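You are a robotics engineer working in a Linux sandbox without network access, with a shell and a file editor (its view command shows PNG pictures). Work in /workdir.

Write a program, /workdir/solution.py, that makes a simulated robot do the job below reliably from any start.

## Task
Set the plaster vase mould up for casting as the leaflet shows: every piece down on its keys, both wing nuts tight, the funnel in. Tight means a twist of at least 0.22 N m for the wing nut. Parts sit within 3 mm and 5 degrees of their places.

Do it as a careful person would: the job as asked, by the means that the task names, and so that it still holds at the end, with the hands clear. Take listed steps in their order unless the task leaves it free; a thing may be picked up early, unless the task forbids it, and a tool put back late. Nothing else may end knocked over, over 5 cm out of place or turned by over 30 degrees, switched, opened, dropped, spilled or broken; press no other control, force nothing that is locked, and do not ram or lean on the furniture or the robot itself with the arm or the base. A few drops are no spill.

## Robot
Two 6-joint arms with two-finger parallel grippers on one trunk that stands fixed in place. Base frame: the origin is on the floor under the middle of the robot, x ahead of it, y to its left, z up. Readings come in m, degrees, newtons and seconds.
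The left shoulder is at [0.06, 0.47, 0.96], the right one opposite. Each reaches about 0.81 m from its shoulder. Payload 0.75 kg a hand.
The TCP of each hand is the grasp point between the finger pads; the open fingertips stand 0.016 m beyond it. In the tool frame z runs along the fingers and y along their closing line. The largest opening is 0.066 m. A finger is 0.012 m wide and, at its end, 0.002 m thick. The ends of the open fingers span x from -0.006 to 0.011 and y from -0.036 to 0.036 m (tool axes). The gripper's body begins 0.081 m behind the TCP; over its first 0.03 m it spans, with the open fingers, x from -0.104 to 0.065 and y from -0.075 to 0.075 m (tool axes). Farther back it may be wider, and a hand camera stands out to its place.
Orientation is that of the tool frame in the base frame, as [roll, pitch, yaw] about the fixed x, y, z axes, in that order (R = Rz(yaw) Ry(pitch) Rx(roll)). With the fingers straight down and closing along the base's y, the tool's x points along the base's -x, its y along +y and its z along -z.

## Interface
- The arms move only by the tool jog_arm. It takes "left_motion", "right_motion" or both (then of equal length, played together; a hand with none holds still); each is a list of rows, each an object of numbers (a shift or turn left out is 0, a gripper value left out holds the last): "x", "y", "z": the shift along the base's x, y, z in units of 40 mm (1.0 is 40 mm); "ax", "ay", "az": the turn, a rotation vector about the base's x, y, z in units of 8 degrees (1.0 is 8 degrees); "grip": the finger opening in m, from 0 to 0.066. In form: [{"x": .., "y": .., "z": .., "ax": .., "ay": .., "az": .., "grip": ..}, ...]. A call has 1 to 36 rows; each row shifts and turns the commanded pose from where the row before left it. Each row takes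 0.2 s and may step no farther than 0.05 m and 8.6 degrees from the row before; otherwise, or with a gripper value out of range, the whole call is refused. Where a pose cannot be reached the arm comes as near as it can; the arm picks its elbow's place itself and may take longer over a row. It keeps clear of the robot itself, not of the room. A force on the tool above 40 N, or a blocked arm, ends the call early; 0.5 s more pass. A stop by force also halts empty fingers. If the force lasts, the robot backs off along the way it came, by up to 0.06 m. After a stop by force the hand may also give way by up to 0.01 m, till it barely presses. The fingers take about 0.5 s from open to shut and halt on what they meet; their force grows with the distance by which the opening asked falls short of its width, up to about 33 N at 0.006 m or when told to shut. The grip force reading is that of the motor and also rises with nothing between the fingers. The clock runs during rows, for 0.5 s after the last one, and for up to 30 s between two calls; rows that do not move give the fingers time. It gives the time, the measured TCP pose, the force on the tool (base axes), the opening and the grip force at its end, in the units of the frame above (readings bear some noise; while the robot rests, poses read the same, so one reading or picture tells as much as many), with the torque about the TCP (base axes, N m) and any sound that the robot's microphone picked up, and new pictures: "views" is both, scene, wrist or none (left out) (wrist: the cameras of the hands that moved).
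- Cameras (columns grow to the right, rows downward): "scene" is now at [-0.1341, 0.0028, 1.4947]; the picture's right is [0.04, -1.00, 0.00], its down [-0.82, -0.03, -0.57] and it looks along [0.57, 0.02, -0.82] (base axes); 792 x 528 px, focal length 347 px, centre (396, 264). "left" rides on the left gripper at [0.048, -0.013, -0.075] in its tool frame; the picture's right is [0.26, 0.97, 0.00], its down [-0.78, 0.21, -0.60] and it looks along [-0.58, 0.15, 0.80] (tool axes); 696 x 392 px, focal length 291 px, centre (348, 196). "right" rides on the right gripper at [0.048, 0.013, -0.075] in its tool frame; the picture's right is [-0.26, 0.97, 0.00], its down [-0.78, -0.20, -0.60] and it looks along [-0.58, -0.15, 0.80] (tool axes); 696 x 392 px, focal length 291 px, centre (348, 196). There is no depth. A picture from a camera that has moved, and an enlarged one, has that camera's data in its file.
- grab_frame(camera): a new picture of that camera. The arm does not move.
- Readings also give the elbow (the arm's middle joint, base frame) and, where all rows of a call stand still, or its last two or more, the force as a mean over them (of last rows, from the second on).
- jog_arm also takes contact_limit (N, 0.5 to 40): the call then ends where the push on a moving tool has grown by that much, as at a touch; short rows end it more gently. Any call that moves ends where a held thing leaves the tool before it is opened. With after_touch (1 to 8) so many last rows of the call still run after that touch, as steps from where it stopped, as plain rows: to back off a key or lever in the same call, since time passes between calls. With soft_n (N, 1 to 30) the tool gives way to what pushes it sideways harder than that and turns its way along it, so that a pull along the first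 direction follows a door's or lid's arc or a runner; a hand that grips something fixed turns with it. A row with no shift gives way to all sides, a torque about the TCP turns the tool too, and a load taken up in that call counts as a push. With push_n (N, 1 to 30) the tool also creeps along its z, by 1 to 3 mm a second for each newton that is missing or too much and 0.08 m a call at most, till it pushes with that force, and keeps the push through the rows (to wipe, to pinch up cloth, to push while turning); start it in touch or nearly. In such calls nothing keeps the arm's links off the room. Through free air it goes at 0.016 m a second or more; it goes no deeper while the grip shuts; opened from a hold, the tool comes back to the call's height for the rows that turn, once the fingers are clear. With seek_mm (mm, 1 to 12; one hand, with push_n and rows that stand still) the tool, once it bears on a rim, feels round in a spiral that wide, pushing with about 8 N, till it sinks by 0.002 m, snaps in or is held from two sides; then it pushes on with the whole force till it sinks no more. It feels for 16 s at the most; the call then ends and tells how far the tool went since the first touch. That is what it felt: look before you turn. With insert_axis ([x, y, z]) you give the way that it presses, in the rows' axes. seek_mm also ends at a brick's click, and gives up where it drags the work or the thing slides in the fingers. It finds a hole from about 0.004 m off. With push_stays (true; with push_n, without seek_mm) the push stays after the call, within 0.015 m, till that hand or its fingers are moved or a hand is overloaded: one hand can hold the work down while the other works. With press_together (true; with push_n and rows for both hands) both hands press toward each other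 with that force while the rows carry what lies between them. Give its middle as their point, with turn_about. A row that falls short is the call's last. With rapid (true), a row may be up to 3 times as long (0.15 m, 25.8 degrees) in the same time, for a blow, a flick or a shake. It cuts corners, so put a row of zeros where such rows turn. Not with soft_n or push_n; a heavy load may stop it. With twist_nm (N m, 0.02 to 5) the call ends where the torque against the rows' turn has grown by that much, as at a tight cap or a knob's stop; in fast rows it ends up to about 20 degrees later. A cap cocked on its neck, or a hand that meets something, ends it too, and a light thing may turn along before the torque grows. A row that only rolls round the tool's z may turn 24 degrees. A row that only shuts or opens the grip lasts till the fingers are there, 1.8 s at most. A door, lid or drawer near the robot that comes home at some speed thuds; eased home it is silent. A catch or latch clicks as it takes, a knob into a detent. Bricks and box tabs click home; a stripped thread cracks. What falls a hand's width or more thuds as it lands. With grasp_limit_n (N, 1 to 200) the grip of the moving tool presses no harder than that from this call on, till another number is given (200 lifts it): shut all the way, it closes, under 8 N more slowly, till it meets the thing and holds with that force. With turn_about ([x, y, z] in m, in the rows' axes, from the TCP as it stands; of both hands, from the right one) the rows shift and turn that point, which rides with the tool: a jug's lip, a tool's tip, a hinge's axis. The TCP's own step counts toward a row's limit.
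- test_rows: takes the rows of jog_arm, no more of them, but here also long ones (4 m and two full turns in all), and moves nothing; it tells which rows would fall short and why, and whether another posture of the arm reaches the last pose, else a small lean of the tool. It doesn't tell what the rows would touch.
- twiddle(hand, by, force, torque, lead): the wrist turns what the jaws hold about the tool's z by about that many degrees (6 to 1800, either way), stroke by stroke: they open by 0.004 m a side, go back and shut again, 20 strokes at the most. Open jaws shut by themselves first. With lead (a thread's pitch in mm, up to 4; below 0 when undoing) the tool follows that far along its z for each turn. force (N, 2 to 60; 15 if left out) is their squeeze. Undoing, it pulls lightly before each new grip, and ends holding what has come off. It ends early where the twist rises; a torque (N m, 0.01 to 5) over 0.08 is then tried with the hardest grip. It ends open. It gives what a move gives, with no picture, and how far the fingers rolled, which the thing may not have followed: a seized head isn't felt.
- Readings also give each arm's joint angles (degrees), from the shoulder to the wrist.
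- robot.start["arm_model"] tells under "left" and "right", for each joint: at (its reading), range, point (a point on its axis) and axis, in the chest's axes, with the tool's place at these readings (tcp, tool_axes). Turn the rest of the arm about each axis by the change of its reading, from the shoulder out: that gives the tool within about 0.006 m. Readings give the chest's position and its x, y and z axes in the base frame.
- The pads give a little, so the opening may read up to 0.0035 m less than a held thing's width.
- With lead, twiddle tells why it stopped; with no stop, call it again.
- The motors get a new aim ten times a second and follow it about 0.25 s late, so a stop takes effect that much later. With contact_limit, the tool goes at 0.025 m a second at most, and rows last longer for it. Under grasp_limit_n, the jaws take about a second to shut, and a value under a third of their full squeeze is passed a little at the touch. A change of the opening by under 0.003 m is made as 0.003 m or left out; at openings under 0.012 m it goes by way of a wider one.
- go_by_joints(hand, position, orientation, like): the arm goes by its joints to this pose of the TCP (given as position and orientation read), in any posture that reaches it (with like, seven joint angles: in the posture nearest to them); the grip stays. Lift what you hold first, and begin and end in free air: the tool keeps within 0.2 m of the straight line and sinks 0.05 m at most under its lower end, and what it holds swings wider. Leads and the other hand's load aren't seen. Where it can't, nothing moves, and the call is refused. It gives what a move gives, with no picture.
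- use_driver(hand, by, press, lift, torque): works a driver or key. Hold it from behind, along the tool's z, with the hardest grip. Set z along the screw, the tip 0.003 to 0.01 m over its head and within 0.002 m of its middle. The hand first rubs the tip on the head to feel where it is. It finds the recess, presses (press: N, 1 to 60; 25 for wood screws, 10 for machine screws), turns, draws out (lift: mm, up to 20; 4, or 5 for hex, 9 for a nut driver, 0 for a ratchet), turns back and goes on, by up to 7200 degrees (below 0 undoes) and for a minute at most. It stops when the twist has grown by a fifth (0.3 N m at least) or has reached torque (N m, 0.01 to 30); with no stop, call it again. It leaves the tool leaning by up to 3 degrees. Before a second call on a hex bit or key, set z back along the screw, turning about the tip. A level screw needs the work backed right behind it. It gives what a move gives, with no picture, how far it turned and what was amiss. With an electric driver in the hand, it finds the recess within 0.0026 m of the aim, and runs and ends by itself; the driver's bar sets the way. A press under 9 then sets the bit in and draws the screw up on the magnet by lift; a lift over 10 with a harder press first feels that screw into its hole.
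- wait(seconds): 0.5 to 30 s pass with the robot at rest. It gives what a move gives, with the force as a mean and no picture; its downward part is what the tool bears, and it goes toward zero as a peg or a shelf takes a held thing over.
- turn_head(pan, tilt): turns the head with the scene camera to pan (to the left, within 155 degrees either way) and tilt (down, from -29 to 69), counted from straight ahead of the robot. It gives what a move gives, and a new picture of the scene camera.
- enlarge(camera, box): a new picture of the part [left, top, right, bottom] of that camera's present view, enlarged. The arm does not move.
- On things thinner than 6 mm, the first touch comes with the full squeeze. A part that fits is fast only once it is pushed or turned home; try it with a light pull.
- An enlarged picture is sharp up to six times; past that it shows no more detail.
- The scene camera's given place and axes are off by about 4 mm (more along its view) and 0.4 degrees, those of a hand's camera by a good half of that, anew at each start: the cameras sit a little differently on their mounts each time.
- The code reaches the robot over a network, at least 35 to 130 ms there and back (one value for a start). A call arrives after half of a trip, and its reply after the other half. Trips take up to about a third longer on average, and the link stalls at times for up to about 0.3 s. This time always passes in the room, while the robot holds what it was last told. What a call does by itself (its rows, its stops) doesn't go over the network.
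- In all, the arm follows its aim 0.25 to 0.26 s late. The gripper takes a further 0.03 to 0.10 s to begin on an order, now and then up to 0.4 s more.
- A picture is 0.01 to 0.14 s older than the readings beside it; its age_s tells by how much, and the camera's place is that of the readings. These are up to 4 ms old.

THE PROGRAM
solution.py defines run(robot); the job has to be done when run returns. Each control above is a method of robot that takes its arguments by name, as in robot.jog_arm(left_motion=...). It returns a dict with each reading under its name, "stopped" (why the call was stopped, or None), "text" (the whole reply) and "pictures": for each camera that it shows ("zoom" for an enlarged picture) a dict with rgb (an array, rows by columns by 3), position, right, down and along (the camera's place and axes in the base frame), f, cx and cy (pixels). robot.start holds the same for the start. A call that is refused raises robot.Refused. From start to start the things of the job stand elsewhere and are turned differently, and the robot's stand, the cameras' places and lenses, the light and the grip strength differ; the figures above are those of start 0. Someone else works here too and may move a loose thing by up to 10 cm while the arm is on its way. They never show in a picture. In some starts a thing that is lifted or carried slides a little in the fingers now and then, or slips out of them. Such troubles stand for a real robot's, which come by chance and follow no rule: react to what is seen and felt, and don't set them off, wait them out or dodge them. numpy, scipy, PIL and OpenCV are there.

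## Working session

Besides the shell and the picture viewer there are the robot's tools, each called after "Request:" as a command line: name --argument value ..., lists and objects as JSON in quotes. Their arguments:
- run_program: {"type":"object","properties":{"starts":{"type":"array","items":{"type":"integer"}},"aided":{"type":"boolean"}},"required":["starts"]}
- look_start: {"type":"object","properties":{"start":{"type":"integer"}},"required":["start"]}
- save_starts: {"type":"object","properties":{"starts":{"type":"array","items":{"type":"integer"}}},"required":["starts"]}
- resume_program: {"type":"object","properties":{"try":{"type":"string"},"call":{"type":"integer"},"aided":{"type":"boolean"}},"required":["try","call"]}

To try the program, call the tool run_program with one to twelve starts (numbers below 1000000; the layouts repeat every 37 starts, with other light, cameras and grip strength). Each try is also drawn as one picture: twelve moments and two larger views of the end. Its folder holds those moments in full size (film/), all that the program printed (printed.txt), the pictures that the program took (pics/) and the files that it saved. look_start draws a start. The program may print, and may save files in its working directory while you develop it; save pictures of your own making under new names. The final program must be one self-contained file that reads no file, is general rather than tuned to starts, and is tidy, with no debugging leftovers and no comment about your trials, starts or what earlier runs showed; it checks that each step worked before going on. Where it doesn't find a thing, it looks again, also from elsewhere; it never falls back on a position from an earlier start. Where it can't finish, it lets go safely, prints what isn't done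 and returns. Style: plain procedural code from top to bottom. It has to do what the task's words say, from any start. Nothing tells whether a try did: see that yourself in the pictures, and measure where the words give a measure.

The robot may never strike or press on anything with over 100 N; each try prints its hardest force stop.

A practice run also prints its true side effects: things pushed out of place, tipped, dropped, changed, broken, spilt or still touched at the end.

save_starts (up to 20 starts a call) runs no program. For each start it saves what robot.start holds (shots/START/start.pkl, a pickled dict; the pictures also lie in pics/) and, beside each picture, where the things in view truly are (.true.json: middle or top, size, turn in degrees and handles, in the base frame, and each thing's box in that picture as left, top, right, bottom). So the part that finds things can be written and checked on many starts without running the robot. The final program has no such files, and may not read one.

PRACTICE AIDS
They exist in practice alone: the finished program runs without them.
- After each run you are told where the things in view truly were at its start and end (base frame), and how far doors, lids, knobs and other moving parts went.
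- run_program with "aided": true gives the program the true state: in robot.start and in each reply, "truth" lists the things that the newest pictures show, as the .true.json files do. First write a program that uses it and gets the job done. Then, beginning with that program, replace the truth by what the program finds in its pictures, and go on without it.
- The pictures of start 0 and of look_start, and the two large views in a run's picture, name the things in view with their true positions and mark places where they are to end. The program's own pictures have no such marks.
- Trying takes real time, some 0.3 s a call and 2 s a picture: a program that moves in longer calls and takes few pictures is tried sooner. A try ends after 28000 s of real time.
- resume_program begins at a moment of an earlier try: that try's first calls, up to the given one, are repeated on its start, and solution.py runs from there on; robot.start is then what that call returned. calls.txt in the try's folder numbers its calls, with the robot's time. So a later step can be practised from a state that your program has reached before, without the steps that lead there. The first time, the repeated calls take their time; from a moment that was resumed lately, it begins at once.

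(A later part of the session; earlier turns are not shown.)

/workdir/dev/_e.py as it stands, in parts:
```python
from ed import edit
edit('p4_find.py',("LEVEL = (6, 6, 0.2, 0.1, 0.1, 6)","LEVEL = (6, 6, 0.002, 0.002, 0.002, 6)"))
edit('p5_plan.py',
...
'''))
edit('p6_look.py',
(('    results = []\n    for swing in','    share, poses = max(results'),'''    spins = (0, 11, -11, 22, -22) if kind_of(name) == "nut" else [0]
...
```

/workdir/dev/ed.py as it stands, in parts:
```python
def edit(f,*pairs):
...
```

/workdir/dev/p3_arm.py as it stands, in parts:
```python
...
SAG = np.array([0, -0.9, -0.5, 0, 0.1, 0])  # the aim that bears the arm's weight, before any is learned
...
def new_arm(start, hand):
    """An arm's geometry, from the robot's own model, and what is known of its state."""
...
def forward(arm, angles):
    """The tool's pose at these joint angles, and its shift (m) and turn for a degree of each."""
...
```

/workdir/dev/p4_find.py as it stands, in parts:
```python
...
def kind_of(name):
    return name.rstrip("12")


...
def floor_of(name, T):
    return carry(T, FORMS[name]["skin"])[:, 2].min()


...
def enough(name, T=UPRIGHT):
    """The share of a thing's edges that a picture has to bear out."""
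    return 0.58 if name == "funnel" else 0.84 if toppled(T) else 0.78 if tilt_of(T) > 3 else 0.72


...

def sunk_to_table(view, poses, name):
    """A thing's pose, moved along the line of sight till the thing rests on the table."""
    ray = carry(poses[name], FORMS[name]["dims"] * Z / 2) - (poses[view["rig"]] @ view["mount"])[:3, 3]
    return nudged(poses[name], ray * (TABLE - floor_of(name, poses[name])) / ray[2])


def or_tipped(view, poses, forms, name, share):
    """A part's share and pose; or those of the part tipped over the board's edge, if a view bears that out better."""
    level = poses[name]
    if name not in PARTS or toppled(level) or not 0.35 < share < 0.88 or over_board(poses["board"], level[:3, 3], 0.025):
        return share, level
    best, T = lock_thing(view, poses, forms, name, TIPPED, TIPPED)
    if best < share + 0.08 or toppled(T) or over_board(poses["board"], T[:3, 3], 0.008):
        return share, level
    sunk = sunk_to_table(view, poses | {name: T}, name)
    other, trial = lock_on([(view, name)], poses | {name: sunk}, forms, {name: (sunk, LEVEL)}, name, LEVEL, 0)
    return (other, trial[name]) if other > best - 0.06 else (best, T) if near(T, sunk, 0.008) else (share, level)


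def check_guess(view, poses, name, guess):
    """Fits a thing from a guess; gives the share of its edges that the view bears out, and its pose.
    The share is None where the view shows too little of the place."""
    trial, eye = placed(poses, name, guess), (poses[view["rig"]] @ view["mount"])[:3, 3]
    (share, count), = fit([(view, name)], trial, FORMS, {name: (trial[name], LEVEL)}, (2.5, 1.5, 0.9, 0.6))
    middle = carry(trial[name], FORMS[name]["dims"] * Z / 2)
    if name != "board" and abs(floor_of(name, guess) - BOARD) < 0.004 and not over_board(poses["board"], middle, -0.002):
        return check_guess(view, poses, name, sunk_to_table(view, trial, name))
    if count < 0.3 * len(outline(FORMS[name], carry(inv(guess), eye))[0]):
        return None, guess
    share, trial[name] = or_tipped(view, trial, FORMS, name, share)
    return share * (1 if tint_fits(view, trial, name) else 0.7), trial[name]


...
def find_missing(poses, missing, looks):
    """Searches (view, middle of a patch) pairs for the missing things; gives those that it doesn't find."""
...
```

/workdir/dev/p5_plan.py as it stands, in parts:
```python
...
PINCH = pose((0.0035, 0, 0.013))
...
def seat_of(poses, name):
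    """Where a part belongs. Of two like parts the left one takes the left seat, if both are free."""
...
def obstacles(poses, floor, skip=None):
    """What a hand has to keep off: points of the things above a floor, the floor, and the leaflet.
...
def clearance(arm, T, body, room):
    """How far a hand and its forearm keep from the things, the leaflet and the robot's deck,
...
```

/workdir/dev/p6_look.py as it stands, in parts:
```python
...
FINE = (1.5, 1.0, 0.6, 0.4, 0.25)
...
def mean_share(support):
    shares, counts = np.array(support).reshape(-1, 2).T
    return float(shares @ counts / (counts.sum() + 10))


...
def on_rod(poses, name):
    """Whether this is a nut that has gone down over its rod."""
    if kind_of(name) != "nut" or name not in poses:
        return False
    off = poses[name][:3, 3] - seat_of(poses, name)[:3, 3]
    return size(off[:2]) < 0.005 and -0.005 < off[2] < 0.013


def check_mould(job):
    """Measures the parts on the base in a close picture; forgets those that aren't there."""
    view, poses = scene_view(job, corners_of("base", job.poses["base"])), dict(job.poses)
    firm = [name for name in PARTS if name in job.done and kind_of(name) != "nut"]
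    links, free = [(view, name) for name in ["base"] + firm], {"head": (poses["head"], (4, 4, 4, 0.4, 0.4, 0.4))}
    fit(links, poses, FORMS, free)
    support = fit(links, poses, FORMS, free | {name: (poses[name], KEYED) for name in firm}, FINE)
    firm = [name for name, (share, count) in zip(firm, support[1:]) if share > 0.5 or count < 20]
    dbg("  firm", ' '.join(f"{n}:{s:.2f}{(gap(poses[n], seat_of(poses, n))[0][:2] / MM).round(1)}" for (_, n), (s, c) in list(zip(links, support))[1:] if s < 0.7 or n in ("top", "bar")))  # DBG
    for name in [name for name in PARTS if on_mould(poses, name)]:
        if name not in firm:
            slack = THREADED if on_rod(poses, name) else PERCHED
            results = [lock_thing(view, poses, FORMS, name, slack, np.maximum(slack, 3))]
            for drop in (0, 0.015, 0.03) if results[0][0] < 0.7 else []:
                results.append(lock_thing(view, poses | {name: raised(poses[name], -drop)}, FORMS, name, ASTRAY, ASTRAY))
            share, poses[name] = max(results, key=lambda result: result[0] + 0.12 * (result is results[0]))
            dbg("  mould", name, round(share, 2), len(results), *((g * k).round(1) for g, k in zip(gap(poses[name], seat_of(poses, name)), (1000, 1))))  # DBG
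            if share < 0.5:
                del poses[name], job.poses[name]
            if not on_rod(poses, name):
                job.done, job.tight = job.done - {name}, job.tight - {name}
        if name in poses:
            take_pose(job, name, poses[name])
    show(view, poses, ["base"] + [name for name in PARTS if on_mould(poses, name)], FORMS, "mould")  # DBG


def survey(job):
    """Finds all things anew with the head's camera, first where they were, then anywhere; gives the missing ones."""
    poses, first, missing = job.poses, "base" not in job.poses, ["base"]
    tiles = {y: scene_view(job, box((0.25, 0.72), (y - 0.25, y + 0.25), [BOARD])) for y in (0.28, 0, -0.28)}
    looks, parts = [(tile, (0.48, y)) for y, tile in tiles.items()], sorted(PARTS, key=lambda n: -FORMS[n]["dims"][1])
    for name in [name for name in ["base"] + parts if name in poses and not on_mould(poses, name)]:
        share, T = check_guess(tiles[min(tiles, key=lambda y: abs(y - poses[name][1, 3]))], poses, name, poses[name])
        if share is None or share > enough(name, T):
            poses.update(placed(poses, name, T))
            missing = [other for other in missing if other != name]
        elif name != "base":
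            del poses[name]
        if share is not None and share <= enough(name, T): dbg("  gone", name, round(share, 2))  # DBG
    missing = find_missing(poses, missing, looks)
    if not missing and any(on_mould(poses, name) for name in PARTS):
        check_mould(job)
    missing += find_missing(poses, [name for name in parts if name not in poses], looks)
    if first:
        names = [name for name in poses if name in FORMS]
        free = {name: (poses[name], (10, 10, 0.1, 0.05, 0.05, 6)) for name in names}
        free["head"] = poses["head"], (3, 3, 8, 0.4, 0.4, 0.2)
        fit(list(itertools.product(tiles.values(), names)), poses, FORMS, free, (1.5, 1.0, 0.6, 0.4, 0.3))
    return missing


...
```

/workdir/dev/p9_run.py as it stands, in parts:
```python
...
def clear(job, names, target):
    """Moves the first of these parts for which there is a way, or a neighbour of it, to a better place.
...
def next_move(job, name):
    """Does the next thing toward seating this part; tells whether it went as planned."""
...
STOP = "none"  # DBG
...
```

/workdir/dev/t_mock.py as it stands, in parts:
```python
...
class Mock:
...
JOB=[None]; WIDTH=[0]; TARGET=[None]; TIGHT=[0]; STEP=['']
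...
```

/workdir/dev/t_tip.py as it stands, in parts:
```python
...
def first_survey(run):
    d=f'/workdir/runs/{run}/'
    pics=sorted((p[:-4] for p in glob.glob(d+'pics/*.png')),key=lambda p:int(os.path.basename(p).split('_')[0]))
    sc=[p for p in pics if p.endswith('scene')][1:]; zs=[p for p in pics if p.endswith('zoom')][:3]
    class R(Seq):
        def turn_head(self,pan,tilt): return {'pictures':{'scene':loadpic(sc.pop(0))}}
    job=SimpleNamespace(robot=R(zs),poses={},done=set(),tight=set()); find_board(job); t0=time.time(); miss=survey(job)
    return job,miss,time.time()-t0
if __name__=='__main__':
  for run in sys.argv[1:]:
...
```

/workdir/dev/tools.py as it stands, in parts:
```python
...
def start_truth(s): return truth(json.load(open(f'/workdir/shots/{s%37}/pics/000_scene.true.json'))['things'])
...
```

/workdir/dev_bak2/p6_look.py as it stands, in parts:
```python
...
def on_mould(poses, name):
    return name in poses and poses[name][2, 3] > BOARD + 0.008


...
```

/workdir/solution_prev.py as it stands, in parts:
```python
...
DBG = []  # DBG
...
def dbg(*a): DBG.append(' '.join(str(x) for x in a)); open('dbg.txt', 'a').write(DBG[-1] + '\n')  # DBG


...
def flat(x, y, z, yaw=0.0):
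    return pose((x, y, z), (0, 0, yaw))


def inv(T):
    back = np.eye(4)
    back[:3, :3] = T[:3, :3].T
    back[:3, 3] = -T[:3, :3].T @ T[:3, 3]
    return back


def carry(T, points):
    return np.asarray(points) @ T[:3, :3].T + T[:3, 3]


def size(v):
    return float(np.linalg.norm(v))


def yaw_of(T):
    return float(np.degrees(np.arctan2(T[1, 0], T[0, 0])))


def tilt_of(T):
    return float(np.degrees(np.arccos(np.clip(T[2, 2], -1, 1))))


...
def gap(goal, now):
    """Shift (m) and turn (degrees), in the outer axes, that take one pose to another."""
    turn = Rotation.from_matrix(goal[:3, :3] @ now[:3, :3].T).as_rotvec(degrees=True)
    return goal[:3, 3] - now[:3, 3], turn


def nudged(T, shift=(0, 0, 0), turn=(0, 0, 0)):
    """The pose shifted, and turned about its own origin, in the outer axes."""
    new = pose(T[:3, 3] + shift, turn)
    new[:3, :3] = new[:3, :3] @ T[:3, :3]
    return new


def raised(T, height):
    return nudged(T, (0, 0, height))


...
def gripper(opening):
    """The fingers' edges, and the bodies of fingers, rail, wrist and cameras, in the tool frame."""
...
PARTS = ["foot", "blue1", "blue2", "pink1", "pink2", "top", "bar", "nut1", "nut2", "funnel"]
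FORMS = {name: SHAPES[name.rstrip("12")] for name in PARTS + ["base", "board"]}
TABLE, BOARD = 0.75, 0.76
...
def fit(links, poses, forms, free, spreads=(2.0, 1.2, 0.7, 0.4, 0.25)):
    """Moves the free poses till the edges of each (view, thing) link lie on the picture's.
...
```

View /tmp/a.png

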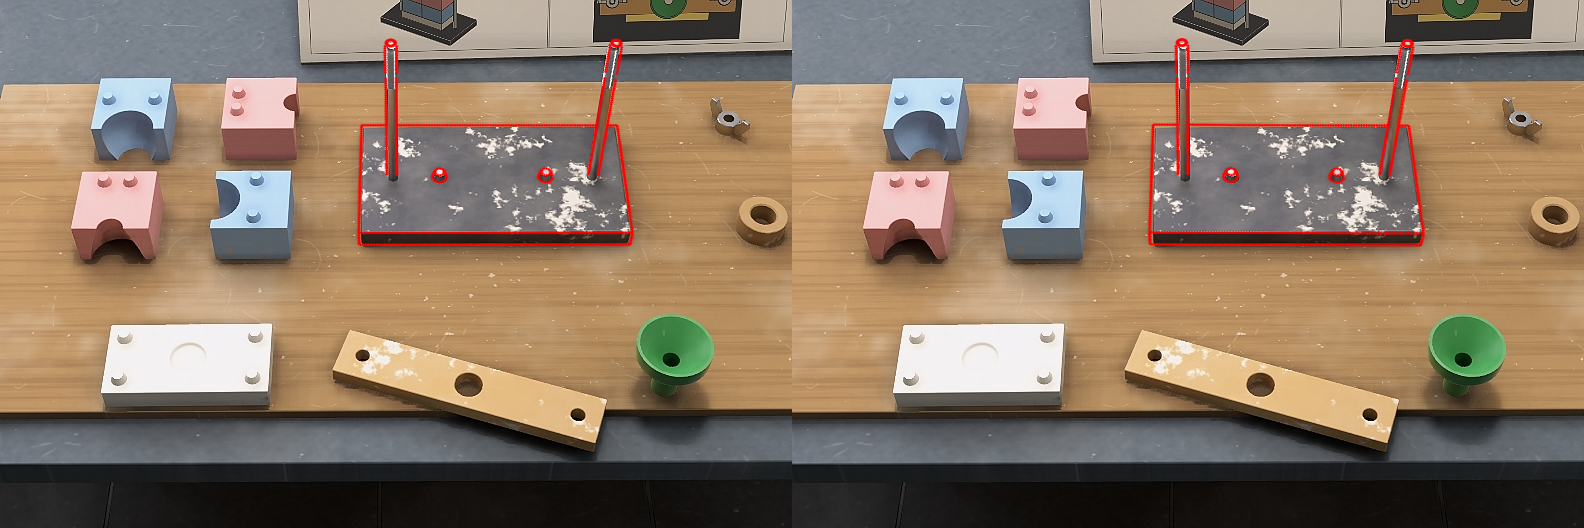

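```bash
cd /workdir/dev; cat ed.py; python3 - <<'EOF'
from ed import edit
edit('p6_look.py',
('''def survey(job):''','''def level_head(poses, views):
    """Refines the height and tilt of the head's camera, by the known things on the table."""
    names = [name for name in poses if name in FORMS]
    free = {name: (poses[name], (10, 10, 0.1, 0.05, 0.05, 6)) for name in names}
    free["head"] = poses["head"], (3, 3, 8, 0.4, 0.4, 0.2)
    fit(list(itertools.product(views, names)), poses, FORMS, free, (2.5, 1.5, 1.0, 0.6, 0.4, 0.3))


def survey(job):'''),
('''    for name in [name for name in ["base"] + parts if name in poses and not on_mould(poses, name)]:
''','''    if first:
        level_head(poses, tiles.values())
    for name in [name for name in ["base"] + parts if name in poses and not on_mould(poses, name)]:
'''),
('''        names = [name for name in poses if name in FORMS]
        free = {name: (poses[name], (10, 10, 0.1, 0.05, 0.05, 6)) for name in names}
        free["head"] = poses["head"], (3, 3, 8, 0.4, 0.4, 0.2)
        fit(list(itertools.product(tiles.values(), names)), poses, FORMS, free, (1.5, 1.0, 0.6, 0.4, 0.3))
    return missing''','''        level_head(poses, tiles.values())
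    return missing'''))
EOF
cat > /tmp/fs.py <<'EOF'
import sys; runs=sys.argv[1:]; sys.argv=sys.argv[:1]
exec(open('/workdir/dev/t_tip.py').read().split("if __name__")[0])
import re
ol=level_head
def level_head(poses,views):
    b=poses['head'].copy(); ol(poses,views); H.append(((poses['head']-b)[2,3]*1000).round(1))
for run in runs:
    H=[]; DBG.clear(); job,miss,t=first_survey(run); s=int(run.split('start')[1]); TP=start_truth(s%37); off=(job.poses['board']-TP['board'])[:2,3]
    o=[]
    for n,T in job.poses.items():
        if n in PARTS+['base']:
            d=min((T[:2,3]-U[:2,3]-off for m,U in TP.items() if kind_of(m)==kind_of(n)),key=size)
            if size(d)>.004 or tilt_of(T)>1 or floor_of(n,T)<.757: o.append(f"{n} d{(d*1000).round()} tilt {tilt_of(T):.0f} floor {floor_of(n,T):.3f}")
    print(run,miss,round(t),'s',[float(h) for h in H],' '.join(re.sub(r' *search (\w+) ([\d.]+).*',r'\1:\2',d) for d in DBG if 'search' in d and 'None' not in d),o,flush=True)
EOF
python3 /tmp/fs.py 027_start{12..17} > /tmp/f1.txt 2>&1 & python3 /tmp/fs.py 027_start{18..23} > /tmp/f2.txt 2>&1; wait; cat /tmp/f1.txt /tmp/f2.txt; ls /workdir/runs | tr '\n' ' '
```

```text
def edit(f,*pairs):
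    s=open(f).read()
    for a,b in pairs:
        if isinstance(a,tuple):
            i=s.index(a[0]); j=s.index(a[1],i) if a[1] else len(s); s=s[:i]+b+s[j:]
        else:
            assert s.count(a)==1,(f,a,s.count(a)); s=s.replace(a,b)
    open(f,'w').write(s)
027_start12 [] 12 s [3.6, -0.8] board:0.84 base:0.9 foot:0.92 blue1:0.97 blue2:0.96 pink1:0.98 pink2:0.95 top:1.0 funnel:0.71 bar:0.95 nut1:0.96 nut2:0.96 ['nut2 d[-2.  0.] tilt 0 floor 0.750']
027_start13 [] 15 s [3.8, 0.2] board:0.99 base:0.91 foot:0.9 blue1:0.99 blue2:0.95 pink1:0.98 pink2:0.95 top:0.97 funnel:0.73 bar:0.95 nut1:0.94 nut2:0.89 []
027_start14 [] 8 s [5.1, 1.0] board:0.81 base:0.97 foot:0.9 blue1:0.96 blue2:0.94 pink1:0.94 pink2:0.93 top:0.94 funnel:0.82 bar:1.0 nut1:0.95 nut2:0.93 []
027_start15 [] 9 s [4.0, -0.3] board:0.82 base:0.93 foot:0.92 blue1:0.95 blue2:0.94 pink1:0.98 pink2:0.95 top:0.99 funnel:0.88 bar:0.95 nut1:0.94 nut2:0.92 []
027_start16 [] 13 s [-3.1, 0.2] board:0.86 base:0.94 foot:0.91 blue1:0.96 blue2:0.96 pink1:0.98 pink2:0.94 top:0.95 funnel:0.83 bar:0.99 nut1:0.95 nut2:0.92 ['top d[ 1. -0.] tilt 10 floor 0.750', 'nut2 d[ 0. -1.] tilt 0 floor 0.750']
027_start17 [] 7 s [0.8, -0.0] board:0.92 base:0.96 foot:0.92 blue1:0.98 blue2:0.97 pink1:0.97 pink2:0.94 top:0.99 funnel:0.78 bar:1.0 nut1:0.95 nut2:0.95 []
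027_start18 [] 13 s [0.2, -0.2] board:0.87 base:0.92 foot:0.91 blue1:0.97 blue2:0.96 pink1:0.98 pink2:0.95 top:0.99 funnel:0.87 bar:0.98 nut1:0.96 nut2:0.94 []
027_start19 [] 9 s [3.0, -0.2] board:0.95 base:0.95 foot:0.93 blue1:0.97 blue2:0.96 pink1:0.97 pink2:0.97 top:0.98 funnel:0.78 bar:0.94 nut1:0.96 nut2:0.93 []
027_start20 [] 9 s [-0.0, 0.3] board:0.92 base:0.93 foot:0.91 blue1:0.97 blue2:0.96 pink1:0.98 pink2:0.95 top:0.98 funnel:0.78 bar:0.97 nut1:0.96 nut2:0.92 []
027_start21 [] 11 s [-4.2, -0.1] board:0.8 base:0.96 foot:0.92 blue1:0.99 blue2:0.97 pink1:0.98 pink2:0.96 top:1.0 funnel:0.83 bar:0.91 nut1:0.96 nut2:0.95 ['nut1 d[-2.  0.] tilt 0 floor 0.750']
027_start22 [] 11 s [-2.0, 0.1] board:0.91 base:0.86 foot:0.93 blue1:0.98 blue2:0.97 pink1:0.97 pink2:0.95 top:0.99 funnel:0.82 bar:0.91 nut1:0.95 nut2:0.87 ['nut2 d[0. 1.] tilt 15 floor 0.750']
027_start23 [] 7 s [-3.6, 12.6] board:0.84 base:0.9 foot:0.87 blue1:0.97 blue2:0.97 pink1:0.96 pink2:0.93 top:1.0 funnel:0.82 bar:1.0 nut1:0.95 nut2:0.92 []
001_start0 003_start0 004_start0 005_start0 006_start0 006_start1 006_start10 006_start11 006_start2 006_start3 006_start4 006_start5 006_start6 006_start7 006_start8 006_start9 007_start0 008_start0 009_start10 010_start10 011_start10 012_start10 013_start1 013_start10 014_start10 015_start10 016_start10 016_start3 017_start10 018_start10 019_start10 020_start10 021_start0 021_start1 021_start10 021_start11 021_start2 021_start3 021_start4 021_start5 021_start6 021_start7 021_start8 021_start9 022_start37 022_start38 022_start39 022_start40 022_start41 022_start42 022_start43 022_start44 022_start45 022_start46 022_start47 022_start48 023_start37 023_start38 023_start39 023_start40 023_start41 023_start42 023_start43 023_start44 023_start45 023_start46 023_start47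 023_start48 024_start74 024_start75 024_start76 024_start77 024_start78 024_start79 024_start80 024_start81 024_start82 024_start83 024_start84 024_start85 025_start111 025_start112 025_start113 025_start114 025_start115 025_start116 025_start117 025_start118 025_start119 025_start120 025_start121 025_start122 026_start116 027_start12 027_start13 027_start14 027_start15 027_start16 027_start17 027_start18 027_start19 027_start20 027_start21 027_start22 027_start23 
```

```bash
cd /workdir/dev; python3 - <<'EOF'
from ed import edit
edit('p6_look.py',
('''    fit(list(itertools.product(views, names)), poses, FORMS, free, (2.5, 1.5, 1.0, 0.6, 0.4, 0.3))
''','''    links = list(itertools.product(views, names))
    trials = [poses | {"head": raised(poses["head"], height)} for height in (0, -0.008, 0.008)]
    poses.update(max(trials, key=lambda trial: mean_share(fit(links, trial, FORMS, free, (2.5,) + FINE))))
'''))
EOF
python3 /tmp/fs.py 027_start{12..17} 025_start{111..116} > /tmp/f1.txt 2>&1 & python3 /tmp/fs.py 027_start{18..23} 025_start{117..122} > /tmp/f2.txt 2>&1; wait; cat /tmp/f1.txt /tmp/f2.txt | sed 's/blue.*top:/top:/'
```

```text
027_start12 [] 12 s [3.6, -0.8] board:0.84 base:0.9 foot:0.92 top:1.0 funnel:0.71 bar:0.95 nut1:0.96 nut2:0.96 ['nut2 d[-2.  0.] tilt 0 floor 0.750']
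027_start13 [] 16 s [3.8, 0.2] board:0.99 base:0.91 foot:0.9 top:0.97 funnel:0.73 bar:0.95 nut1:0.94 nut2:0.89 []
027_start14 [] 9 s [5.1, 1.0] board:0.81 base:0.97 foot:0.9 top:0.94 funnel:0.82 bar:1.0 nut1:0.95 nut2:0.93 []
027_start15 [] 10 s [4.0, -0.3] board:0.82 base:0.93 foot:0.92 top:0.99 funnel:0.88 bar:0.95 nut1:0.94 nut2:0.92 []
027_start16 [] 14 s [-3.1, 0.2] board:0.86 base:0.94 foot:0.91 top:0.95 funnel:0.83 bar:0.99 nut1:0.95 nut2:0.92 ['top d[ 1. -0.] tilt 10 floor 0.750', 'nut2 d[ 0. -1.] tilt 0 floor 0.750']
027_start17 [] 8 s [0.8, -0.0] board:0.92 base:0.96 foot:0.92 top:0.99 funnel:0.78 bar:1.0 nut1:0.95 nut2:0.95 []
025_start111 [] 17 s [-6.0, 0.1] board:0.85 base:0.89 foot:0.92 top:1.0 funnel:0.81 bar:1.0 nut1:0.94 nut2:0.94 []
Traceback (most recent call last):
  File "/tmp/fs.py", line 8, in <module>
    H=[]; DBG.clear(); job,miss,t=first_survey(run); s=int(run.split('start')[1]); TP=start_truth(s%37); off=(job.poses['board']-TP['board'])[:2,3]
                                  ~~~~~~~~~~~~^^^^^
  File "<string>", line 9, in first_survey
  File "/workdir/dev/p9_run.py", line 13, in find_board
    picture = job.robot.turn_head(pan=pan, tilt=tilt)["pictures"]["scene"]
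              ~~~~~~~~~~~~~~~~~~~^^^^^^^^^^^^^^^^^^^^
  File "<string>", line 8, in turn_head
IndexError: pop from empty list
027_start18 [] 16 s [0.2, -0.2] board:0.87 base:0.92 foot:0.91 top:0.99 funnel:0.87 bar:0.98 nut1:0.97 nut2:0.94 []
027_start19 [] 11 s [3.0, -0.2] board:0.95 base:0.95 foot:0.93 top:0.98 funnel:0.78 bar:0.94 nut1:0.96 nut2:0.93 []
027_start20 [] 10 s [-0.0, 0.3] board:0.92 base:0.93 foot:0.91 top:0.98 funnel:0.78 bar:0.97 nut1:0.96 nut2:0.92 []
027_start21 [] 12 s [-4.2, 0.7] board:0.8 base:0.96 foot:0.92 top:1.0 funnel:0.83 bar:0.91 nut1:0.96 nut2:0.95 ['nut1 d[-1.  0.] tilt 0 floor 0.750']
027_start22 [] 12 s [-2.0, 0.1] board:0.91 base:0.86 foot:0.93 top:0.99 funnel:0.82 bar:0.91 nut1:0.95 nut2:0.87 ['nut2 d[0. 1.] tilt 15 floor 0.750']
027_start23 [] 9 s [-3.6, 11.9] board:0.84 base:0.9 foot:0.87 top:1.0 funnel:0.82 bar:1.0 nut1:0.95 nut2:0.92 []
025_start117 [] 9 s [4.8, -0.3] board:0.85 base:0.96 foot:0.93 top:0.99 funnel:0.89 bar:0.87 nut1:0.96 nut2:0.89 []
025_start118 [] 20 s [0.9, 0.2] board:0.91 base:0.91 foot:0.9 top:0.99 funnel:0.72 bar:0.94 nut1:0.94 nut2:0.82 []
025_start119 [] 7 s [-3.9, 0.2] board:0.88 base:0.92 foot:0.96 top:0.93 funnel:0.81 bar:0.93 nut1:0.96 nut2:0.9 []
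025_start120 [] 10 s [1.1, 0.3] board:0.89 base:0.9 foot:0.92 top:0.99 funnel:0.78 bar:0.96 nut1:0.96 nut2:0.95 []
025_start121 [] 10 s [-1.1, 0.0] board:0.79 base:0.93 foot:0.89 top:1.0 funnel:0.81 bar:0.92 nut1:0.96 nut2:0.95 ['funnel d[ 1. -1.] tilt 0 floor 0.750']
025_start122 [] 10 s [1.7, -0.8] board:0.77 base:0.97 foot:0.91 top:1.0 funnel:0.71 bar:0.99 nut1:0.92 nut2:0.91 []
```

```bash
cd /workdir/dev; cat > /tmp/b23.py <<'EOF'
import sys; sys.argv=sys.argv[:1]
exec(open('/workdir/dev/t_tip.py').read().split("if __name__")[0])
ol=level_head
def level_head(poses,views):
    b=poses['head'].copy(); views=list(views)
    names = [name for name in poses if name in FORMS]; links=list(itertools.product(views,names))
    free = {name: (poses[name], (10, 10, 0.1, 0.05, 0.05, 6)) for name in names}
    free["head"] = poses["head"], (3, 3, 8, 0.4, 0.4, 0.2)
    for h in (0,-.008,.008):
        tr=poses|{'head':raised(b,h)}; s=mean_share(fit(links,tr,FORMS,free,(2.5,)+FINE)); g=gap(tr['head'],b); print(h,round(s,3),(g[0]*1000).round(1),g[1].round(2))
    ol(poses,views); g=gap(poses['head'],b); print((g[0]*1000).round(1),g[1].round(2))
job,miss,t=first_survey('027_start23')
TP=start_truth(23)
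for n in job.poses:
    if n in TP: print(n,min(((job.poses[n]-U)[:2,3]*1000 for m,U in TP.items() if kind_of(m)==kind_of(n)),key=size).round(1),end=' ')
DBG.clear()
try: first_survey('025_start112')
except Exception as e: print(DBG)
EOF
python3 /tmp/b23.py; head -5 /workdir/runs/025_start112/dbg.txt; ls /workdir/runs/025_start112/pics | head -8
```

```text
0 0.749 [-1.1 -0.1 -3.6] [-0.01 -0.78 -0.01]
-0.008 0.588 [ 0.2 -0.7  3. ] [ 0.6   0.32 -0.03]
0.008 0.623 [ 0.7 -0.4 19.8] [ 0.02  0.89 -0.02]
[-1.1 -0.1 -3.6] [-0.01 -0.78 -0.01]
0 0.925 [ 0.7 -1.4 12.6] [ 0.25  0.54 -0.05]
-0.008 0.925 [ 0.7 -0.8 11.9] [ 0.16  0.51 -0.03]
0.008 0.844 [ 1.1 -2.1 12.7] [ 0.33  0.52 -0.05]
[ 0.7 -0.8 11.9] [ 0.16  0.51 -0.03]
board [7.4 0.6] base [7.5 0.9] foot [6.1 0.4] blue1 [6.7 1.8] blue2 [6.7 1. ] pink1 [7.1 1.7] pink2 [6.3 1.2] top [9.1 0.4] funnel [ 7.6 -0. ] bar [6.9 0.1] nut1 [8.9 0.2] nut2 [8.8 0.8] ['  search board 0.69 (array([0.485, 0.093, 0.75 ]), -90)']
  search board 0.79 (array([0.486, 0.092, 0.749]), -90)
  search base 0.97 (array([0.524, 0.091, 0.76 ]), 91)
  search foot 0.91 (array([0.341, 0.229, 0.76 ]), 116)
  search blue1 0.96 (array([0.58, 0.37, 0.76]), 1)
  search blue2 0.95 (array([0.482, 0.27 , 0.76 ]), -89)
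000_left.json
000_left.png
000_right.json
000_right.png
000_scene.json
000_scene.png
007_scene.json
007_scene.png
```

```bash
cd /workdir/dev; python3 - <<'EOF'
from ed import edit
edit('p6_look.py',
('''    if first:
        level_head(poses, tiles.values())
    for name in''','''    for name in'''),
('''        level_head(poses, tiles.values())
    return missing''','''        level_head(poses, tiles.values())
        missing = find_missing(poses, missing, looks)
    return missing'''))
edit('p4_find.py',('''return 0.58 if name == "funnel" else''','''return 0.58 if name in ("funnel", "board") else'''))
EOF
python3 /tmp/fs.py 027_start{12..17} 025_start{111..116} > /tmp/f1.txt 2>&1 & python3 /tmp/fs.py 027_start{18..23} 025_start{117..122} > /tmp/f2.txt 2>&1; wait; cat /tmp/f1.txt /tmp/f2.txt | sed 's/blue.*top:/top:/'
```

```text
027_start12 [] 14 s [2.8] board:0.84 base:0.89 foot:0.91 top:1.0 funnel:0.77 bar:0.88 nut1:0.96 nut2:0.96 ['nut1 d[-2.  0.] tilt 0 floor 0.750']
027_start13 [] 14 s [4.0] board:0.99 base:0.94 foot:0.89 top:0.97 funnel:0.79 bar:0.96 nut1:0.94 nut2:0.9 []
027_start14 [] 9 s [6.1] board:0.81 base:0.93 foot:0.89 top:0.94 funnel:0.74 bar:1.0 nut1:0.95 nut2:0.94 []
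027_start15 [] 11 s [3.7] board:0.82 base:0.9 foot:0.93 top:0.99 funnel:0.86 bar:0.92 nut1:0.93 nut2:0.93 []
027_start16 [] 14 s [-3.2] board:0.86 base:0.95 foot:0.92 top:0.95 funnel:0.85 bar:0.99 nut1:0.96 nut2:0.92 ['top d[ 1. -1.] tilt 9 floor 0.750', 'nut2 d[ 0. -1.] tilt 0 floor 0.750']
027_start17 [] 8 s [0.9] board:0.92 base:0.9 foot:0.92 top:0.99 funnel:0.77 bar:0.98 nut1:0.95 nut2:0.95 []
025_start111 [] 18 s [-5.9] board:0.85 base:0.9 foot:0.91 top:0.99 funnel:0.79 bar:1.0 nut1:0.94 nut2:0.94 []
025_start112 [] 9 s [6.0] board:0.69 base:0.97 foot:0.91 top:0.99 funnel:0.88 bar:0.97 nut1:0.93 nut2:0.9 []
025_start113 [] 15 s [-2.4] board:0.95 base:0.92 foot:0.93 top:0.99 funnel:0.76 bar:0.97 nut1:0.97 nut2:0.95 []
025_start114 [] 13 s [1.1] board:0.94 base:0.9 foot:0.89 top:0.99 funnel:0.72 bar:1.0 nut1:0.96 nut2:0.95 []
025_start115 [] 8 s [-1.2] board:0.8 base:0.89 foot:0.92 top:0.99 funnel:1.0 bar:0.97 nut1:0.95 nut2:0.93 ['funnel d[0. 0.] tilt 0 floor 0.750']
025_start116 [] 9 s [3.6] board:0.88 base:0.95 foot:0.92 top:0.99 funnel:0.74 bar:0.89 nut1:0.95 nut2:0.93 []
027_start18 [] 12 s [0.1] board:0.87 base:0.99 foot:0.9 top:0.99 funnel:0.85 bar:0.97 nut1:0.95 nut2:0.92 []
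027_start19 [] 10 s [2.9] board:0.95 base:0.95 foot:0.92 top:0.97 funnel:0.78 bar:0.94 nut1:0.96 nut2:0.93 []
027_start20 [] 11 s [0.3] board:0.92 base:0.89 foot:0.91 top:0.97 funnel:0.71 bar:0.96 nut1:0.97 nut2:0.92 []
027_start21 [] 11 s [-4.3] board:0.8 base:0.95 foot:0.92 top:1.0 funnel:0.8 bar:0.92 nut1:0.95 nut2:0.95 ['nut2 d[-1.  0.] tilt 0 floor 0.750']
027_start22 [] 15 s [-1.9] board:0.91 base:0.87 foot:0.93 top:1.0 funnel:0.81 bar:0.93 nut1:0.95 nut2:0.87 ['nut2 d[1. 2.] tilt 18 floor 0.750']
027_start23 [] 16 s [7.0] board:0.84 base:0.63 foot:0.81 top:1.0 funnel:0.87 bar:1.0 nut1:0.95 nut2:0.93 base:0.95 []
025_start117 [] 10 s [4.4] board:0.85 base:0.96 foot:0.93 top:0.99 funnel:0.9 bar:0.88 nut1:0.96 nut2:0.88 []
025_start118 [] 19 s [1.1] board:0.91 base:0.92 foot:0.9 top:1.0 funnel:0.73 bar:0.94 nut1:0.93 nut2:0.81 []
025_start119 [] 9 s [-3.6] board:0.88 base:0.91 foot:0.96 top:0.93 funnel:0.8 bar:0.94 nut1:0.96 nut2:0.9 []
025_start120 [] 9 s [1.4] board:0.89 base:0.9 foot:0.92 top:0.99 funnel:0.79 bar:0.96 nut1:0.96 nut2:0.95 []
025_start121 [] 11 s [-1.0] board:0.79 base:0.89 foot:0.89 top:0.99 funnel:0.88 bar:0.9 nut1:0.95 nut2:0.94 ['funnel d[-9.  2.] tilt 0 floor 0.760']
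025_start122 [] 9 s [0.9] board:0.77 base:0.85 foot:0.84 top:1.0 funnel:0.73 bar:0.99 nut1:0.92 nut2:0.91 []
```

```bash
cd /workdir/dev; (python3 t_mock.py 3 12 16 > /tmp/m1.txt 2>&1 &) ; ls /workdir/runs/027_start21/state_* | sort -t_ -k4 -n | tail -3; tail -30 /workdir/runs/027_start21/dbg.txt | cut -c1-200; cat t_mock.py | head -70
```

```text
/workdir/runs/027_start21/state_555.pkl
/workdir/runs/027_start21/state_559.pkl
/workdir/runs/027_start21/state_82.pkl
SETBACK 10 nut2 933.6
  firm top:0.96[-1.1  0.8] bar:0.99[-1.   0.6]
  mould nut1 0.94 1 [ 0.5 -0.3 -0.1] [-0.6 -0.2 92.4]
  mould nut2 0.94 1 [  5.4 -16.1 -10. ] [  1.4  -0.6 -62.7]
      [o100]
CALL 543 ['nut2'] missing [] 933.6
SETBACK 11 nut2 933.6
  firm top:0.96[-1.   0.7] bar:0.99[-1.   0.6]
  mould nut1 0.95 1 [ 0.5 -0.3 -0.2] [-0.5 -0.3 92.4]
  mould nut2 0.94 1 [  5.4 -16.  -10.1] [  1.3  -0.6 -62.7]
      [o101]
CALL 547 ['nut2'] missing [] 933.6
SETBACK 12 nut2 933.6
  firm top:0.96[-1.   0.8] bar:0.99[-1.   0.6]
  mould nut1 0.95 1 [ 0.5 -0.3 -0.2] [-0.4 -0.2 92.4]
  mould nut2 0.94 1 [  5.5 -16.  -10.2] [  1.4  -0.6 -62.7]
      [o102]
CALL 551 ['nut2'] missing [] 933.6
SETBACK 13 nut2 933.6
  firm top:0.96[-1.1  0.8] bar:0.99[-1.   0.6]
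  mould nut1 0.95 1 [ 0.5 -0.3 -0.3] [-0.4 -0.1 92.4]
  mould nut2 0.94 1 [  5.6 -16.  -10.2] [  1.4  -0.6 -62.7]
      [o103]
CALL 555 ['nut2'] missing [] 933.6
SETBACK 14 nut2 933.6
  firm top:0.96[-1.   0.8] bar:0.99[-1.   0.6]
  mould nut1 0.95 1 [ 0.6 -0.3 -0.3] [-0.5 -0.1 92.4]
  mould nut2 0.94 1 [  5.6 -16.  -10.3] [  1.4  -0.6 -62.7]
      [o104]
CALL 559 ['nut2'] missing [] 933.6
"""t_mock.py N..: runs the whole program on an ideal arm with stubbed sight, to catch exceptions, limits and collisions"""
__name__='x'; exec(open('/workdir/dev/t_plan.py').read())
import tempfile; os.chdir(tempfile.mkdtemp())
PLAY=PLAY*0
class Refused(Exception): pass
class Mock:
    Refused=Refused
    def __init__(self,s):
        self.start=pickle.load(open(f'/workdir/shots/{s%12}/start.pkl','rb')); self.r={k:v for k,v in self.start.items() if k!='pictures'}
        self.arms={h:new_arm(self.start,h) for h in('left','right')}; self.cmd={h:read_pose(self.start,h) for h in self.arms}
        self.q={h:np.array(self.start[h+'_joint angles'])[JOINTS] for h in self.arms}; self.t=0; self.bad=[]; self.twist=0
    def put(self,h):
        a=self.arms[h]; q=self.q[h]=solve_joints(a,self.cmd[h],self.q[h],False); T=forward(a,q)[0]
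        if size(gap(T,self.cmd[h])[0])>.002 or np.any(q<a.limits[:,0]) or np.any(q>a.limits[:,1]): self.bad.append((STEP[0],h,q.round().tolist()))
        q=q-SAG; T=forward(a,q)[0]; job=JOB[0]
        self.n=getattr(self,'n',0)+1
        if job and 'base' in job.poses and self.n%4==0:
            arm=job.arms[h=='right']; c=min(clearance(arm,nudged(T,*arm.error),gripper(arm.width),obstacles({k:v for k,v in job.poses.items()},BOARD-.012,arm.held or TARGET[0] if TARGET[0]!='base' else None)))
            if c<0 and TARGET[0]!='base': self.bad.append((STEP[0],h,'hit',round(c*1000)))
        self.r[h+'_position']=T[:3,3].tolist(); self.r[h+'_orientation']=Rotation.from_matrix(T[:3,:3]).as_euler('xyz',degrees=True).tolist(); self.r[h+'_joint angles']=np.insert(q,2,0).tolist()
    def jog_arm(self,views=None,left_motion=None,right_motion=None,**o):
        for h,rows in(('left',left_motion),('right',right_motion)):
            for row in rows or []:
                d=np.array([row[k] for k in 'xyz'])*.04; t=np.array([row['a'+k] for k in 'xyz'])*8
                assert size(d)<=.05 and size(t)<=8.6 and len(rows)<=36
                self.cmd[h]=nudged(self.cmd[h],d,t); self.put(h)
                if 'grip' in row: assert 0<=row['grip']<=.066; self.r[h+'_width']=row['grip'] or WIDTH[0]
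            self.t+=.2*len(rows or [])
            self.r[h+'_moment']=[0,0,.5 if TIGHT[0] else .04]
        self.t+=.5; return self.r|{'stopped':None,'text':'','time_s':round(self.t)}
    def go_by_joints(self,hand,position,orientation):
        self.cmd[hand]=read_pose({'a_position':position,'a_orientation':orientation},'a'); self.put(hand); return self.r|{'stopped':None,'text':'','time_s':round(self.t)}
JOB=[None]; WIDTH=[0]; TARGET=[None]; TIGHT=[0]; STEP=['']
def find_board(job): job.poses.update(LAY); JOB[0]=job; return True
def survey(job): TARGET[0]=None; return []
def find_mount(job,arm): arm.mount=arm.told_mount
def checkpoint(job,tag): STEP[0]=tag[:12]
def sight_thing(job,arm,name,again): return True
def sight_load(job,arm,anchors,again): return True
_reach=reach_for
def reach_for(job,arm,name,hold,hover): WIDTH[0]=.007 if name=='base' else width_at(name,hold); TARGET[0]=name; return _reach(job,arm,name,hold,hover)
_work=work_nut
def work_nut(job,name): WIDTH[0]=.018; TARGET[0]=name; TIGHT[0]=name in job.done; return _work(job,name)
if os.environ.get("X"): exec(open("/workdir/dev/"+os.environ["X"]).read())
def lower_to(job,arm,T,anchors): glide(job,arm,T@arm.hold,.004); return 0.
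_put=put_on
def put_on(job,arm,seat):
    if arm.held=='nut1': job.poses['top']=nudged(job.poses['top'],(.0015,0,0))
    return _put(job,arm,seat)
STOP0=STOP
for s in map(int,sys.argv[1:]):
    STOP=STOP0; LAY=layout(s); JOB[0]=None; m=Mock(s); DBG.clear(); t0=time.time(); print('==',s); run(m)
    print(round(time.time()-t0),'s',[d[:75] if not d.startswith('TOPPLE ') else d[:12] for d in DBG if d[0] not in ' C' and (os.environ.get('X') or not d.startswith(('SEAT','FERRY')))]); seen={}
    for b in m.bad: seen.setdefault(b[:2]+(b[2]=='hit',),[]).append(b[2:])
    for k,v in seen.items(): print('  BAD',k,len(v),min(v,key=lambda x:x[-1]) if k[2] else v[len(v)//2])
```

```bash
cd /workdir/dev; cat > /tmp/s21.py <<'EOF'
import sys; sys.argv=sys.argv[:1]
exec(open('/workdir/dev/t_plan.py').read().split("if __name__")[0])
st=pickle.load(open('/workdir/runs/027_start21/state_559.pkl','rb')); s0=pickle.load(open('/workdir/shots/21/start.pkl','rb'))
job=SimpleNamespace(**st)
for a in job.arms:
    f=new_arm(s0,a.name); a.view=f.view; a.outlooks={}; a.shunned=[]
def pick(job,arm,name,hold): print('  pick',name,arm.name,np.degrees(np.arccos(-hold[2,2])).round(),(hold@PINCH)[:3,3].round(4)); arm.held,arm.hold=name,hold; return True
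def put_down(job,arm,goal): print('  down',goal[:3,3]); return True
def put_on(job,arm,seat): print('  on'); return True
def release(job,arm): arm.held=None
P0=dict(job.poses); seat=seat_of(P0,'nut2'); rng=np.random.default_rng(0)
for k in range(14):
    job.poses=dict(P0)
    if k:
        while True:
            a=rng.uniform(0,6.28); r=rng.uniform(.013,.025); T=raised(seat@flat(r*np.cos(a),r*np.sin(a),0,rng.uniform(0,180)),0)
            own=carry(inv(P0['bar']),T[:3,3])
            if abs(own[1])<.014 and abs(own[0])<.088 and np.linalg.norm(carry(T,FORMS['nut']['skin'])[:,:2]-seat[:2,3],axis=1).min()>.004: break
        job.poses['nut2']=T
    t0=time.time(); print(k,(inv(seat)@job.poses['nut2'])[:3,3].round(3),round(yaw_of(inv(seat)@job.poses['nut2']))); r=next_move(job,'nut2'); print('  ->',r,round(time.time()-t0),DBG); DBG.clear()
EOF
python3 /tmp/s21.py; cat /tmp/m1.txt
```

```text
0 [-0.016 -0.006 -0.01 ] -63
  pick nut2 left 10.0 [0.    0.    0.017]
  down [0.4137 0.2093 0.7601]
  -> True 8 ['FERRY nut2 left 11.2 [0.414 0.209] [0. 0. 1.] TIGHT 933.6']Traceback (most recent call last):
  File "/tmp/s21.py", line 18, in <module>
    if abs(own[1])<.014 and abs(own[0])<.088 and np.linalg.norm(carry(T,FORMS['nut']['skin'])[:,:2]-seat[:2,3],axis=1).min()>.004: break
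                                                                        ~~~~~^^^^^^^
KeyError: 'nut'
```

```bash
cd /workdir/dev; sed -i "s/FORMS\['nut'\]/FORMS['nut2']/" /tmp/s21.py; python3 /tmp/s21.py; cat /tmp/m1.txt
```

```text
0 [-0.016 -0.006 -0.01 ] -63
  pick nut2 left 10.0 [0.    0.    0.017]
  down [0.4137 0.2093 0.7601]
  -> True 8 ['FERRY nut2 left 11.2 [0.414 0.209] [0. 0. 1.] TIGHT 933.6']
1 [-0.011 -0.012  0.   ] 7
  pick nut2 left 0.0 [0.    0.    0.014]
  on
  -> True 1 ['SEAT nut2 left 1.6 933.6']
2 [-0.013 -0.012  0.   ] 179
  pick nut2 left 0.0 [0.    0.    0.014]
  on
  -> True 1 ['SEAT nut2 left 1.9 933.6']
3 [-0.008  0.013  0.   ] 81
  pick nut2 left 0.0 [0.    0.    0.014]
  on
  -> True 1 ['SEAT nut2 left 1.3 933.6']
4 [-0.013  0.009  0.   ] 16
  pick nut2 left 0.0 [0.    0.    0.014]
  on
  -> True 1 ['SEAT nut2 left 1.0 933.6']
5 [-0.015 -0.008  0.   ] 121
  pick nut2 left 0.0 [0.    0.    0.014]
  on
  -> True 1 ['SEAT nut2 left 1.0 933.6']
6 [-0.023  0.009  0.   ] 90
  pick nut2 left 0.0 [0.    0.    0.014]
  on
  -> True 1 ['SEAT nut2 left 1.0 933.6']
7 [-0.019  0.     0.   ] 141
  pick nut2 left 0.0 [0.    0.    0.014]
  on
  -> True 1 ['SEAT nut2 left 2.2 933.6']
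8 [-0.019  0.011  0.   ] 128
  pick nut2 left 0.0 [0.     0.     0.0075]
  on
  -> True 1 ['SEAT nut2 left 1.1 933.6']
9 [ 0.012 -0.01   0.   ] 22
  pick nut2 left 0.0 [0.    0.    0.014]
  on
  -> True 1 ['SEAT nut2 left 1.0 933.6']
10 [-0.019  0.012  0.   ] 113
  pick nut2 left 10.0 [0.     0.     0.0075]
  on
  -> True 1 ['SEAT nut2 left 2.5 933.6']
11 [-0.02   0.013  0.   ] 8
  pick nut2 left 0.0 [0.     0.     0.0075]
  on
  -> True 1 ['SEAT nut2 left 2.7 933.6']
12 [-0.025  0.002  0.   ] 140
  pick nut2 left 0.0 [0.     0.     0.0075]
  on
  -> True 1 ['SEAT nut2 left 2.0 933.6']
13 [ 0.01  -0.012  0.   ] 25
  pick nut2 left 0.0 [0.    0.    0.014]
  on
  -> True 1 ['SEAT nut2 left 1.0 933.6']
```

```bash
cd /workdir/dev; python3 - <<'EOF'
from ed import edit
edit('p4_find.py',
('''def sunk_to_table(view, poses, name):
    """A thing's pose, moved along the line of sight till the thing rests on the table."""''','''def resting_at(level, view, poses, name):
    """A thing's pose, moved along the line of sight till the thing rests at this level."""'''),
('ray * (TABLE - floor_of','ray * (level - floor_of'),
('sunk = sunk_to_table(view, poses | {name: T}, name)','sunk = resting_at(TABLE, view, poses | {name: T}, name)'),
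('sunk_to_table(view, trial, name)','resting_at(TABLE, view, trial, name)'))
edit('p6_look.py',
('''            dbg("  mould", name''','''            level = seat_of(poses, name)[2, 3]
            if kind_of(name) == "nut" and not on_rod(poses, name) and -0.015 < poses[name][2, 3] - level < 0.004:
                poses[name] = resting_at(level, view, poses, name)
            dbg("  mould", name'''))
EOF
sleep 100; cat /tmp/m1.txt; ps aux | grep t_mock | grep -v grep | wc -l
```

```text
== 3
The mould is set up.
setbacks 0 rounds 20 t 1058
61 s ['SLIDE [0.39 0.02] 45 (array([0.39, 0.02]), 45) 160', 'LINE UP left [-2.2 -0.7  0. ] 911', 'LINE UP left [-2.2 -0.7  0. ] 938']
== 12
Traceback (most recent call last):
  File "/workdir/dev/t_mock.py", line 52, in <module>
    STOP=STOP0; LAY=layout(s); JOB[0]=None; m=Mock(s); DBG.clear(); t0=time.time(); print('==',s); run(m)
                                                                                                   ~~~^^^
  File "/workdir/dev/p9_run.py", line 157, in run
    if "base" in missing or left[0] in missing or not next_move(job, left[0]):
                                                      ~~~~~~~~~^^^^^^^^^^^^^^
  File "/workdir/dev/p9_run.py", line 89, in next_move
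    cleared = clear(job, itertools.chain(blockers, stranded), job.target)
  File "/workdir/dev/p9_run.py", line 53, in clear
    or clearing_plan(job.arms, job.poses, name, target, margin))
       ~~~~~~~~~~~~~^^^^^^^^^^^^^^^^^^^^^^^^^^^^^^^^^^^^^^^^^^^
  File "/workdir/dev/p5_plan.py", line 244, in clearing_plan
    ways = workable(poses, part, poses[part], all_ways(arms, part, FERRY_GRIPS, 50), margin)
  File "/workdir/dev/p5_plan.py", line 104, in workable
    rated = [(cost + strain(arm, T @ hold, opening_for(name, hold), room, margin), arm, hold)
                     ~~~~~~^^^^^^^^^^^^^^^^^^^^^^^^^^^^^^^^^^^^^^^^^^^^^^^^^^^^^^
  File "/workdir/dev/p5_plan.py", line 88, in strain
    if spare < 2 * margin - 0.004 or T[2, 2] > 30 * (0.005 - margin) - 0.55:
               ~~~~~~~~~~~^~~~~~~
TypeError: unsupported operand type(s) for -: 'list' and 'float'
0
```

```bash
cd /workdir/dev; sed -i 's/TIGHT\[0\]/STIFF[0]/g; s/TIGHT=\[0\]/STIFF=[0]/' t_mock.py; python3 t_mock.py 12 14 15 > /tmp/m1.txt 2>&1 & python3 t_mock.py 21 23 16 22 > /tmp/m2.txt 2>&1; wait; cat /tmp/m1.txt /tmp/m2.txt
```

```text
== 12
The mould is set up.
setbacks 0 rounds 19 t 987
58 s ['SLIDE [0.4  0.11] -89 (array([0.4 , 0.11]), -89) 114', 'LINE UP left [-1.5  0.   0. ] 851', 'LINE UP left [-1.5  0.   0. ] 877']
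  BAD ("['foot'] mis", 'right', True) 1 ('hit', -2)
== 14
The mould is set up.
setbacks 0 rounds 22 t 1122
57 s ['SLIDE [0.43 0.02] -90 (array([0.43, 0.02]), -90) 232', 'LINE UP left [-1.5 -0.   0. ] 983', 'LINE UP left [-1.5 -0.   0. ] 1010']
== 15
The mould is set up.
setbacks 0 rounds 19 t 986
61 s ['SLIDE [0.42 0.11] -101 (array([0.42, 0.11]), -101) 117', 'LINE UP left [-1.6 -0.3  0. ] 848', 'LINE UP left [-1.6 -0.3  0. ] 874']
== 21
The mould is set up.
setbacks 0 rounds 19 t 1004
57 s ['SLIDE [0.4  0.04] -90 (array([0.4 , 0.04]), -90) 110', 'LINE UP left [-1.5 -0.   0. ] 859', 'LINE UP left [-1.5 -0.   0. ] 885']
== 23
The mould is set up.
setbacks 0 rounds 21 t 1086
57 s ['SLIDE [0.4 0. ] -90 (array([0.4, 0. ]), -90) 191', 'LINE UP left [-1.5  0.   0. ] 940', 'LINE UP left [-1.5  0.   0. ] 967']
== 16
The mould is set up.
setbacks 0 rounds 19 t 1003
63 s ['SLIDE [0.37 0.02] -90 (array([0.37, 0.02]), -90) 117', 'LINE UP left [-1.5 -0.   0. ] 858', 'LINE UP left [-1.5 -0.   0. ] 884']
== 22
The mould is set up.
setbacks 0 rounds 18 t 968
50 s ['SLIDE [0.4  0.04] -90 (array([0.4 , 0.04]), -90) 78', 'LINE UP left [-1.5 -0.   0. ] 824', 'LINE UP left [-1.5 -0.   0. ] 850']
```

```bash
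cd /workdir/dev; python3 - <<'EOF'
from ed import edit
edit('p9_run.py',
('''        if "base" in missing or left[0] in missing or not next_move(job, left[0]):
''','''        advanced = False
        with contextlib.suppress(robot.Refused):
            advanced = "base" not in missing and left[0] not in missing and next_move(job, left[0])
        if not advanced:
'''))
EOF
cat > x_hit.py <<'EOF'
_putm=Mock.put
def put2(self,h):
    n=len(self.bad); _putm(self,h)
    if len(self.bad)>n:
        job=JOB[0]; arm=job.arms[h=='right']; T=nudged(forward(self.arms[h],self.q[h]-SAG)[0],*arm.error)
        print('HIT',TARGET,arm.held,T[:3,3],{k:round(clearance(arm,T,gripper(arm.width),obstacles({k:v,'board':job.poses['board']},BOARD-.012 if k=='board' else BOARD+.001,'board' if k!='board' else None))[0]*1000) for k,v in job.poses.items() if k in FORMS}, clearance(arm,T,gripper(arm.width),obstacles(job.poses,BOARD-.012)),DBG[-3:])
Mock.put=put2; STOP='blue1'
EOF
X=x_hit.py python3 t_mock.py 12
```

```text
== 12
HIT ['nut2'] nut2 [ 0.3084 -0.1966  0.773 ] {'base': 38, 'foot': 38, 'blue1': 38, 'blue2': 38, 'pink1': 38, 'pink2': 38, 'top': 38, 'bar': 38, 'funnel': 38, 'nut1': 38, 'nut2': 0, 'board': -2} (np.float64(-0.0020410798565978737), np.float64(0.008499999980101314)) ['   settle 0.0 [0. 0. 0.] [0. 0. 0.]', '  reach nut2 short -0.0 [-0. -0. -0.]', '  grip nut2 width 0.0172516376920132 0.0']
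Not done: blue1, blue2, pink1, pink2, top, bar, nut1, nut2, funnel.
setbacks 0 rounds 4 t 217
48 s ['FERRY bar left 2.1 [0.51  0.478] [0. 0. 1.]  32', 'FERRY nut2 right 6.7 [ 0.361 -0.185] [0. 0. 1.] TIGHT 76', 'SLIDE [0.4  0.11] -89 (array([0.4 , 0.11]), -89) 114', 'SEAT foot left 3.3 174']
  BAD ("['foot'] mis", 'right', True) 1 ('hit', -2)
```

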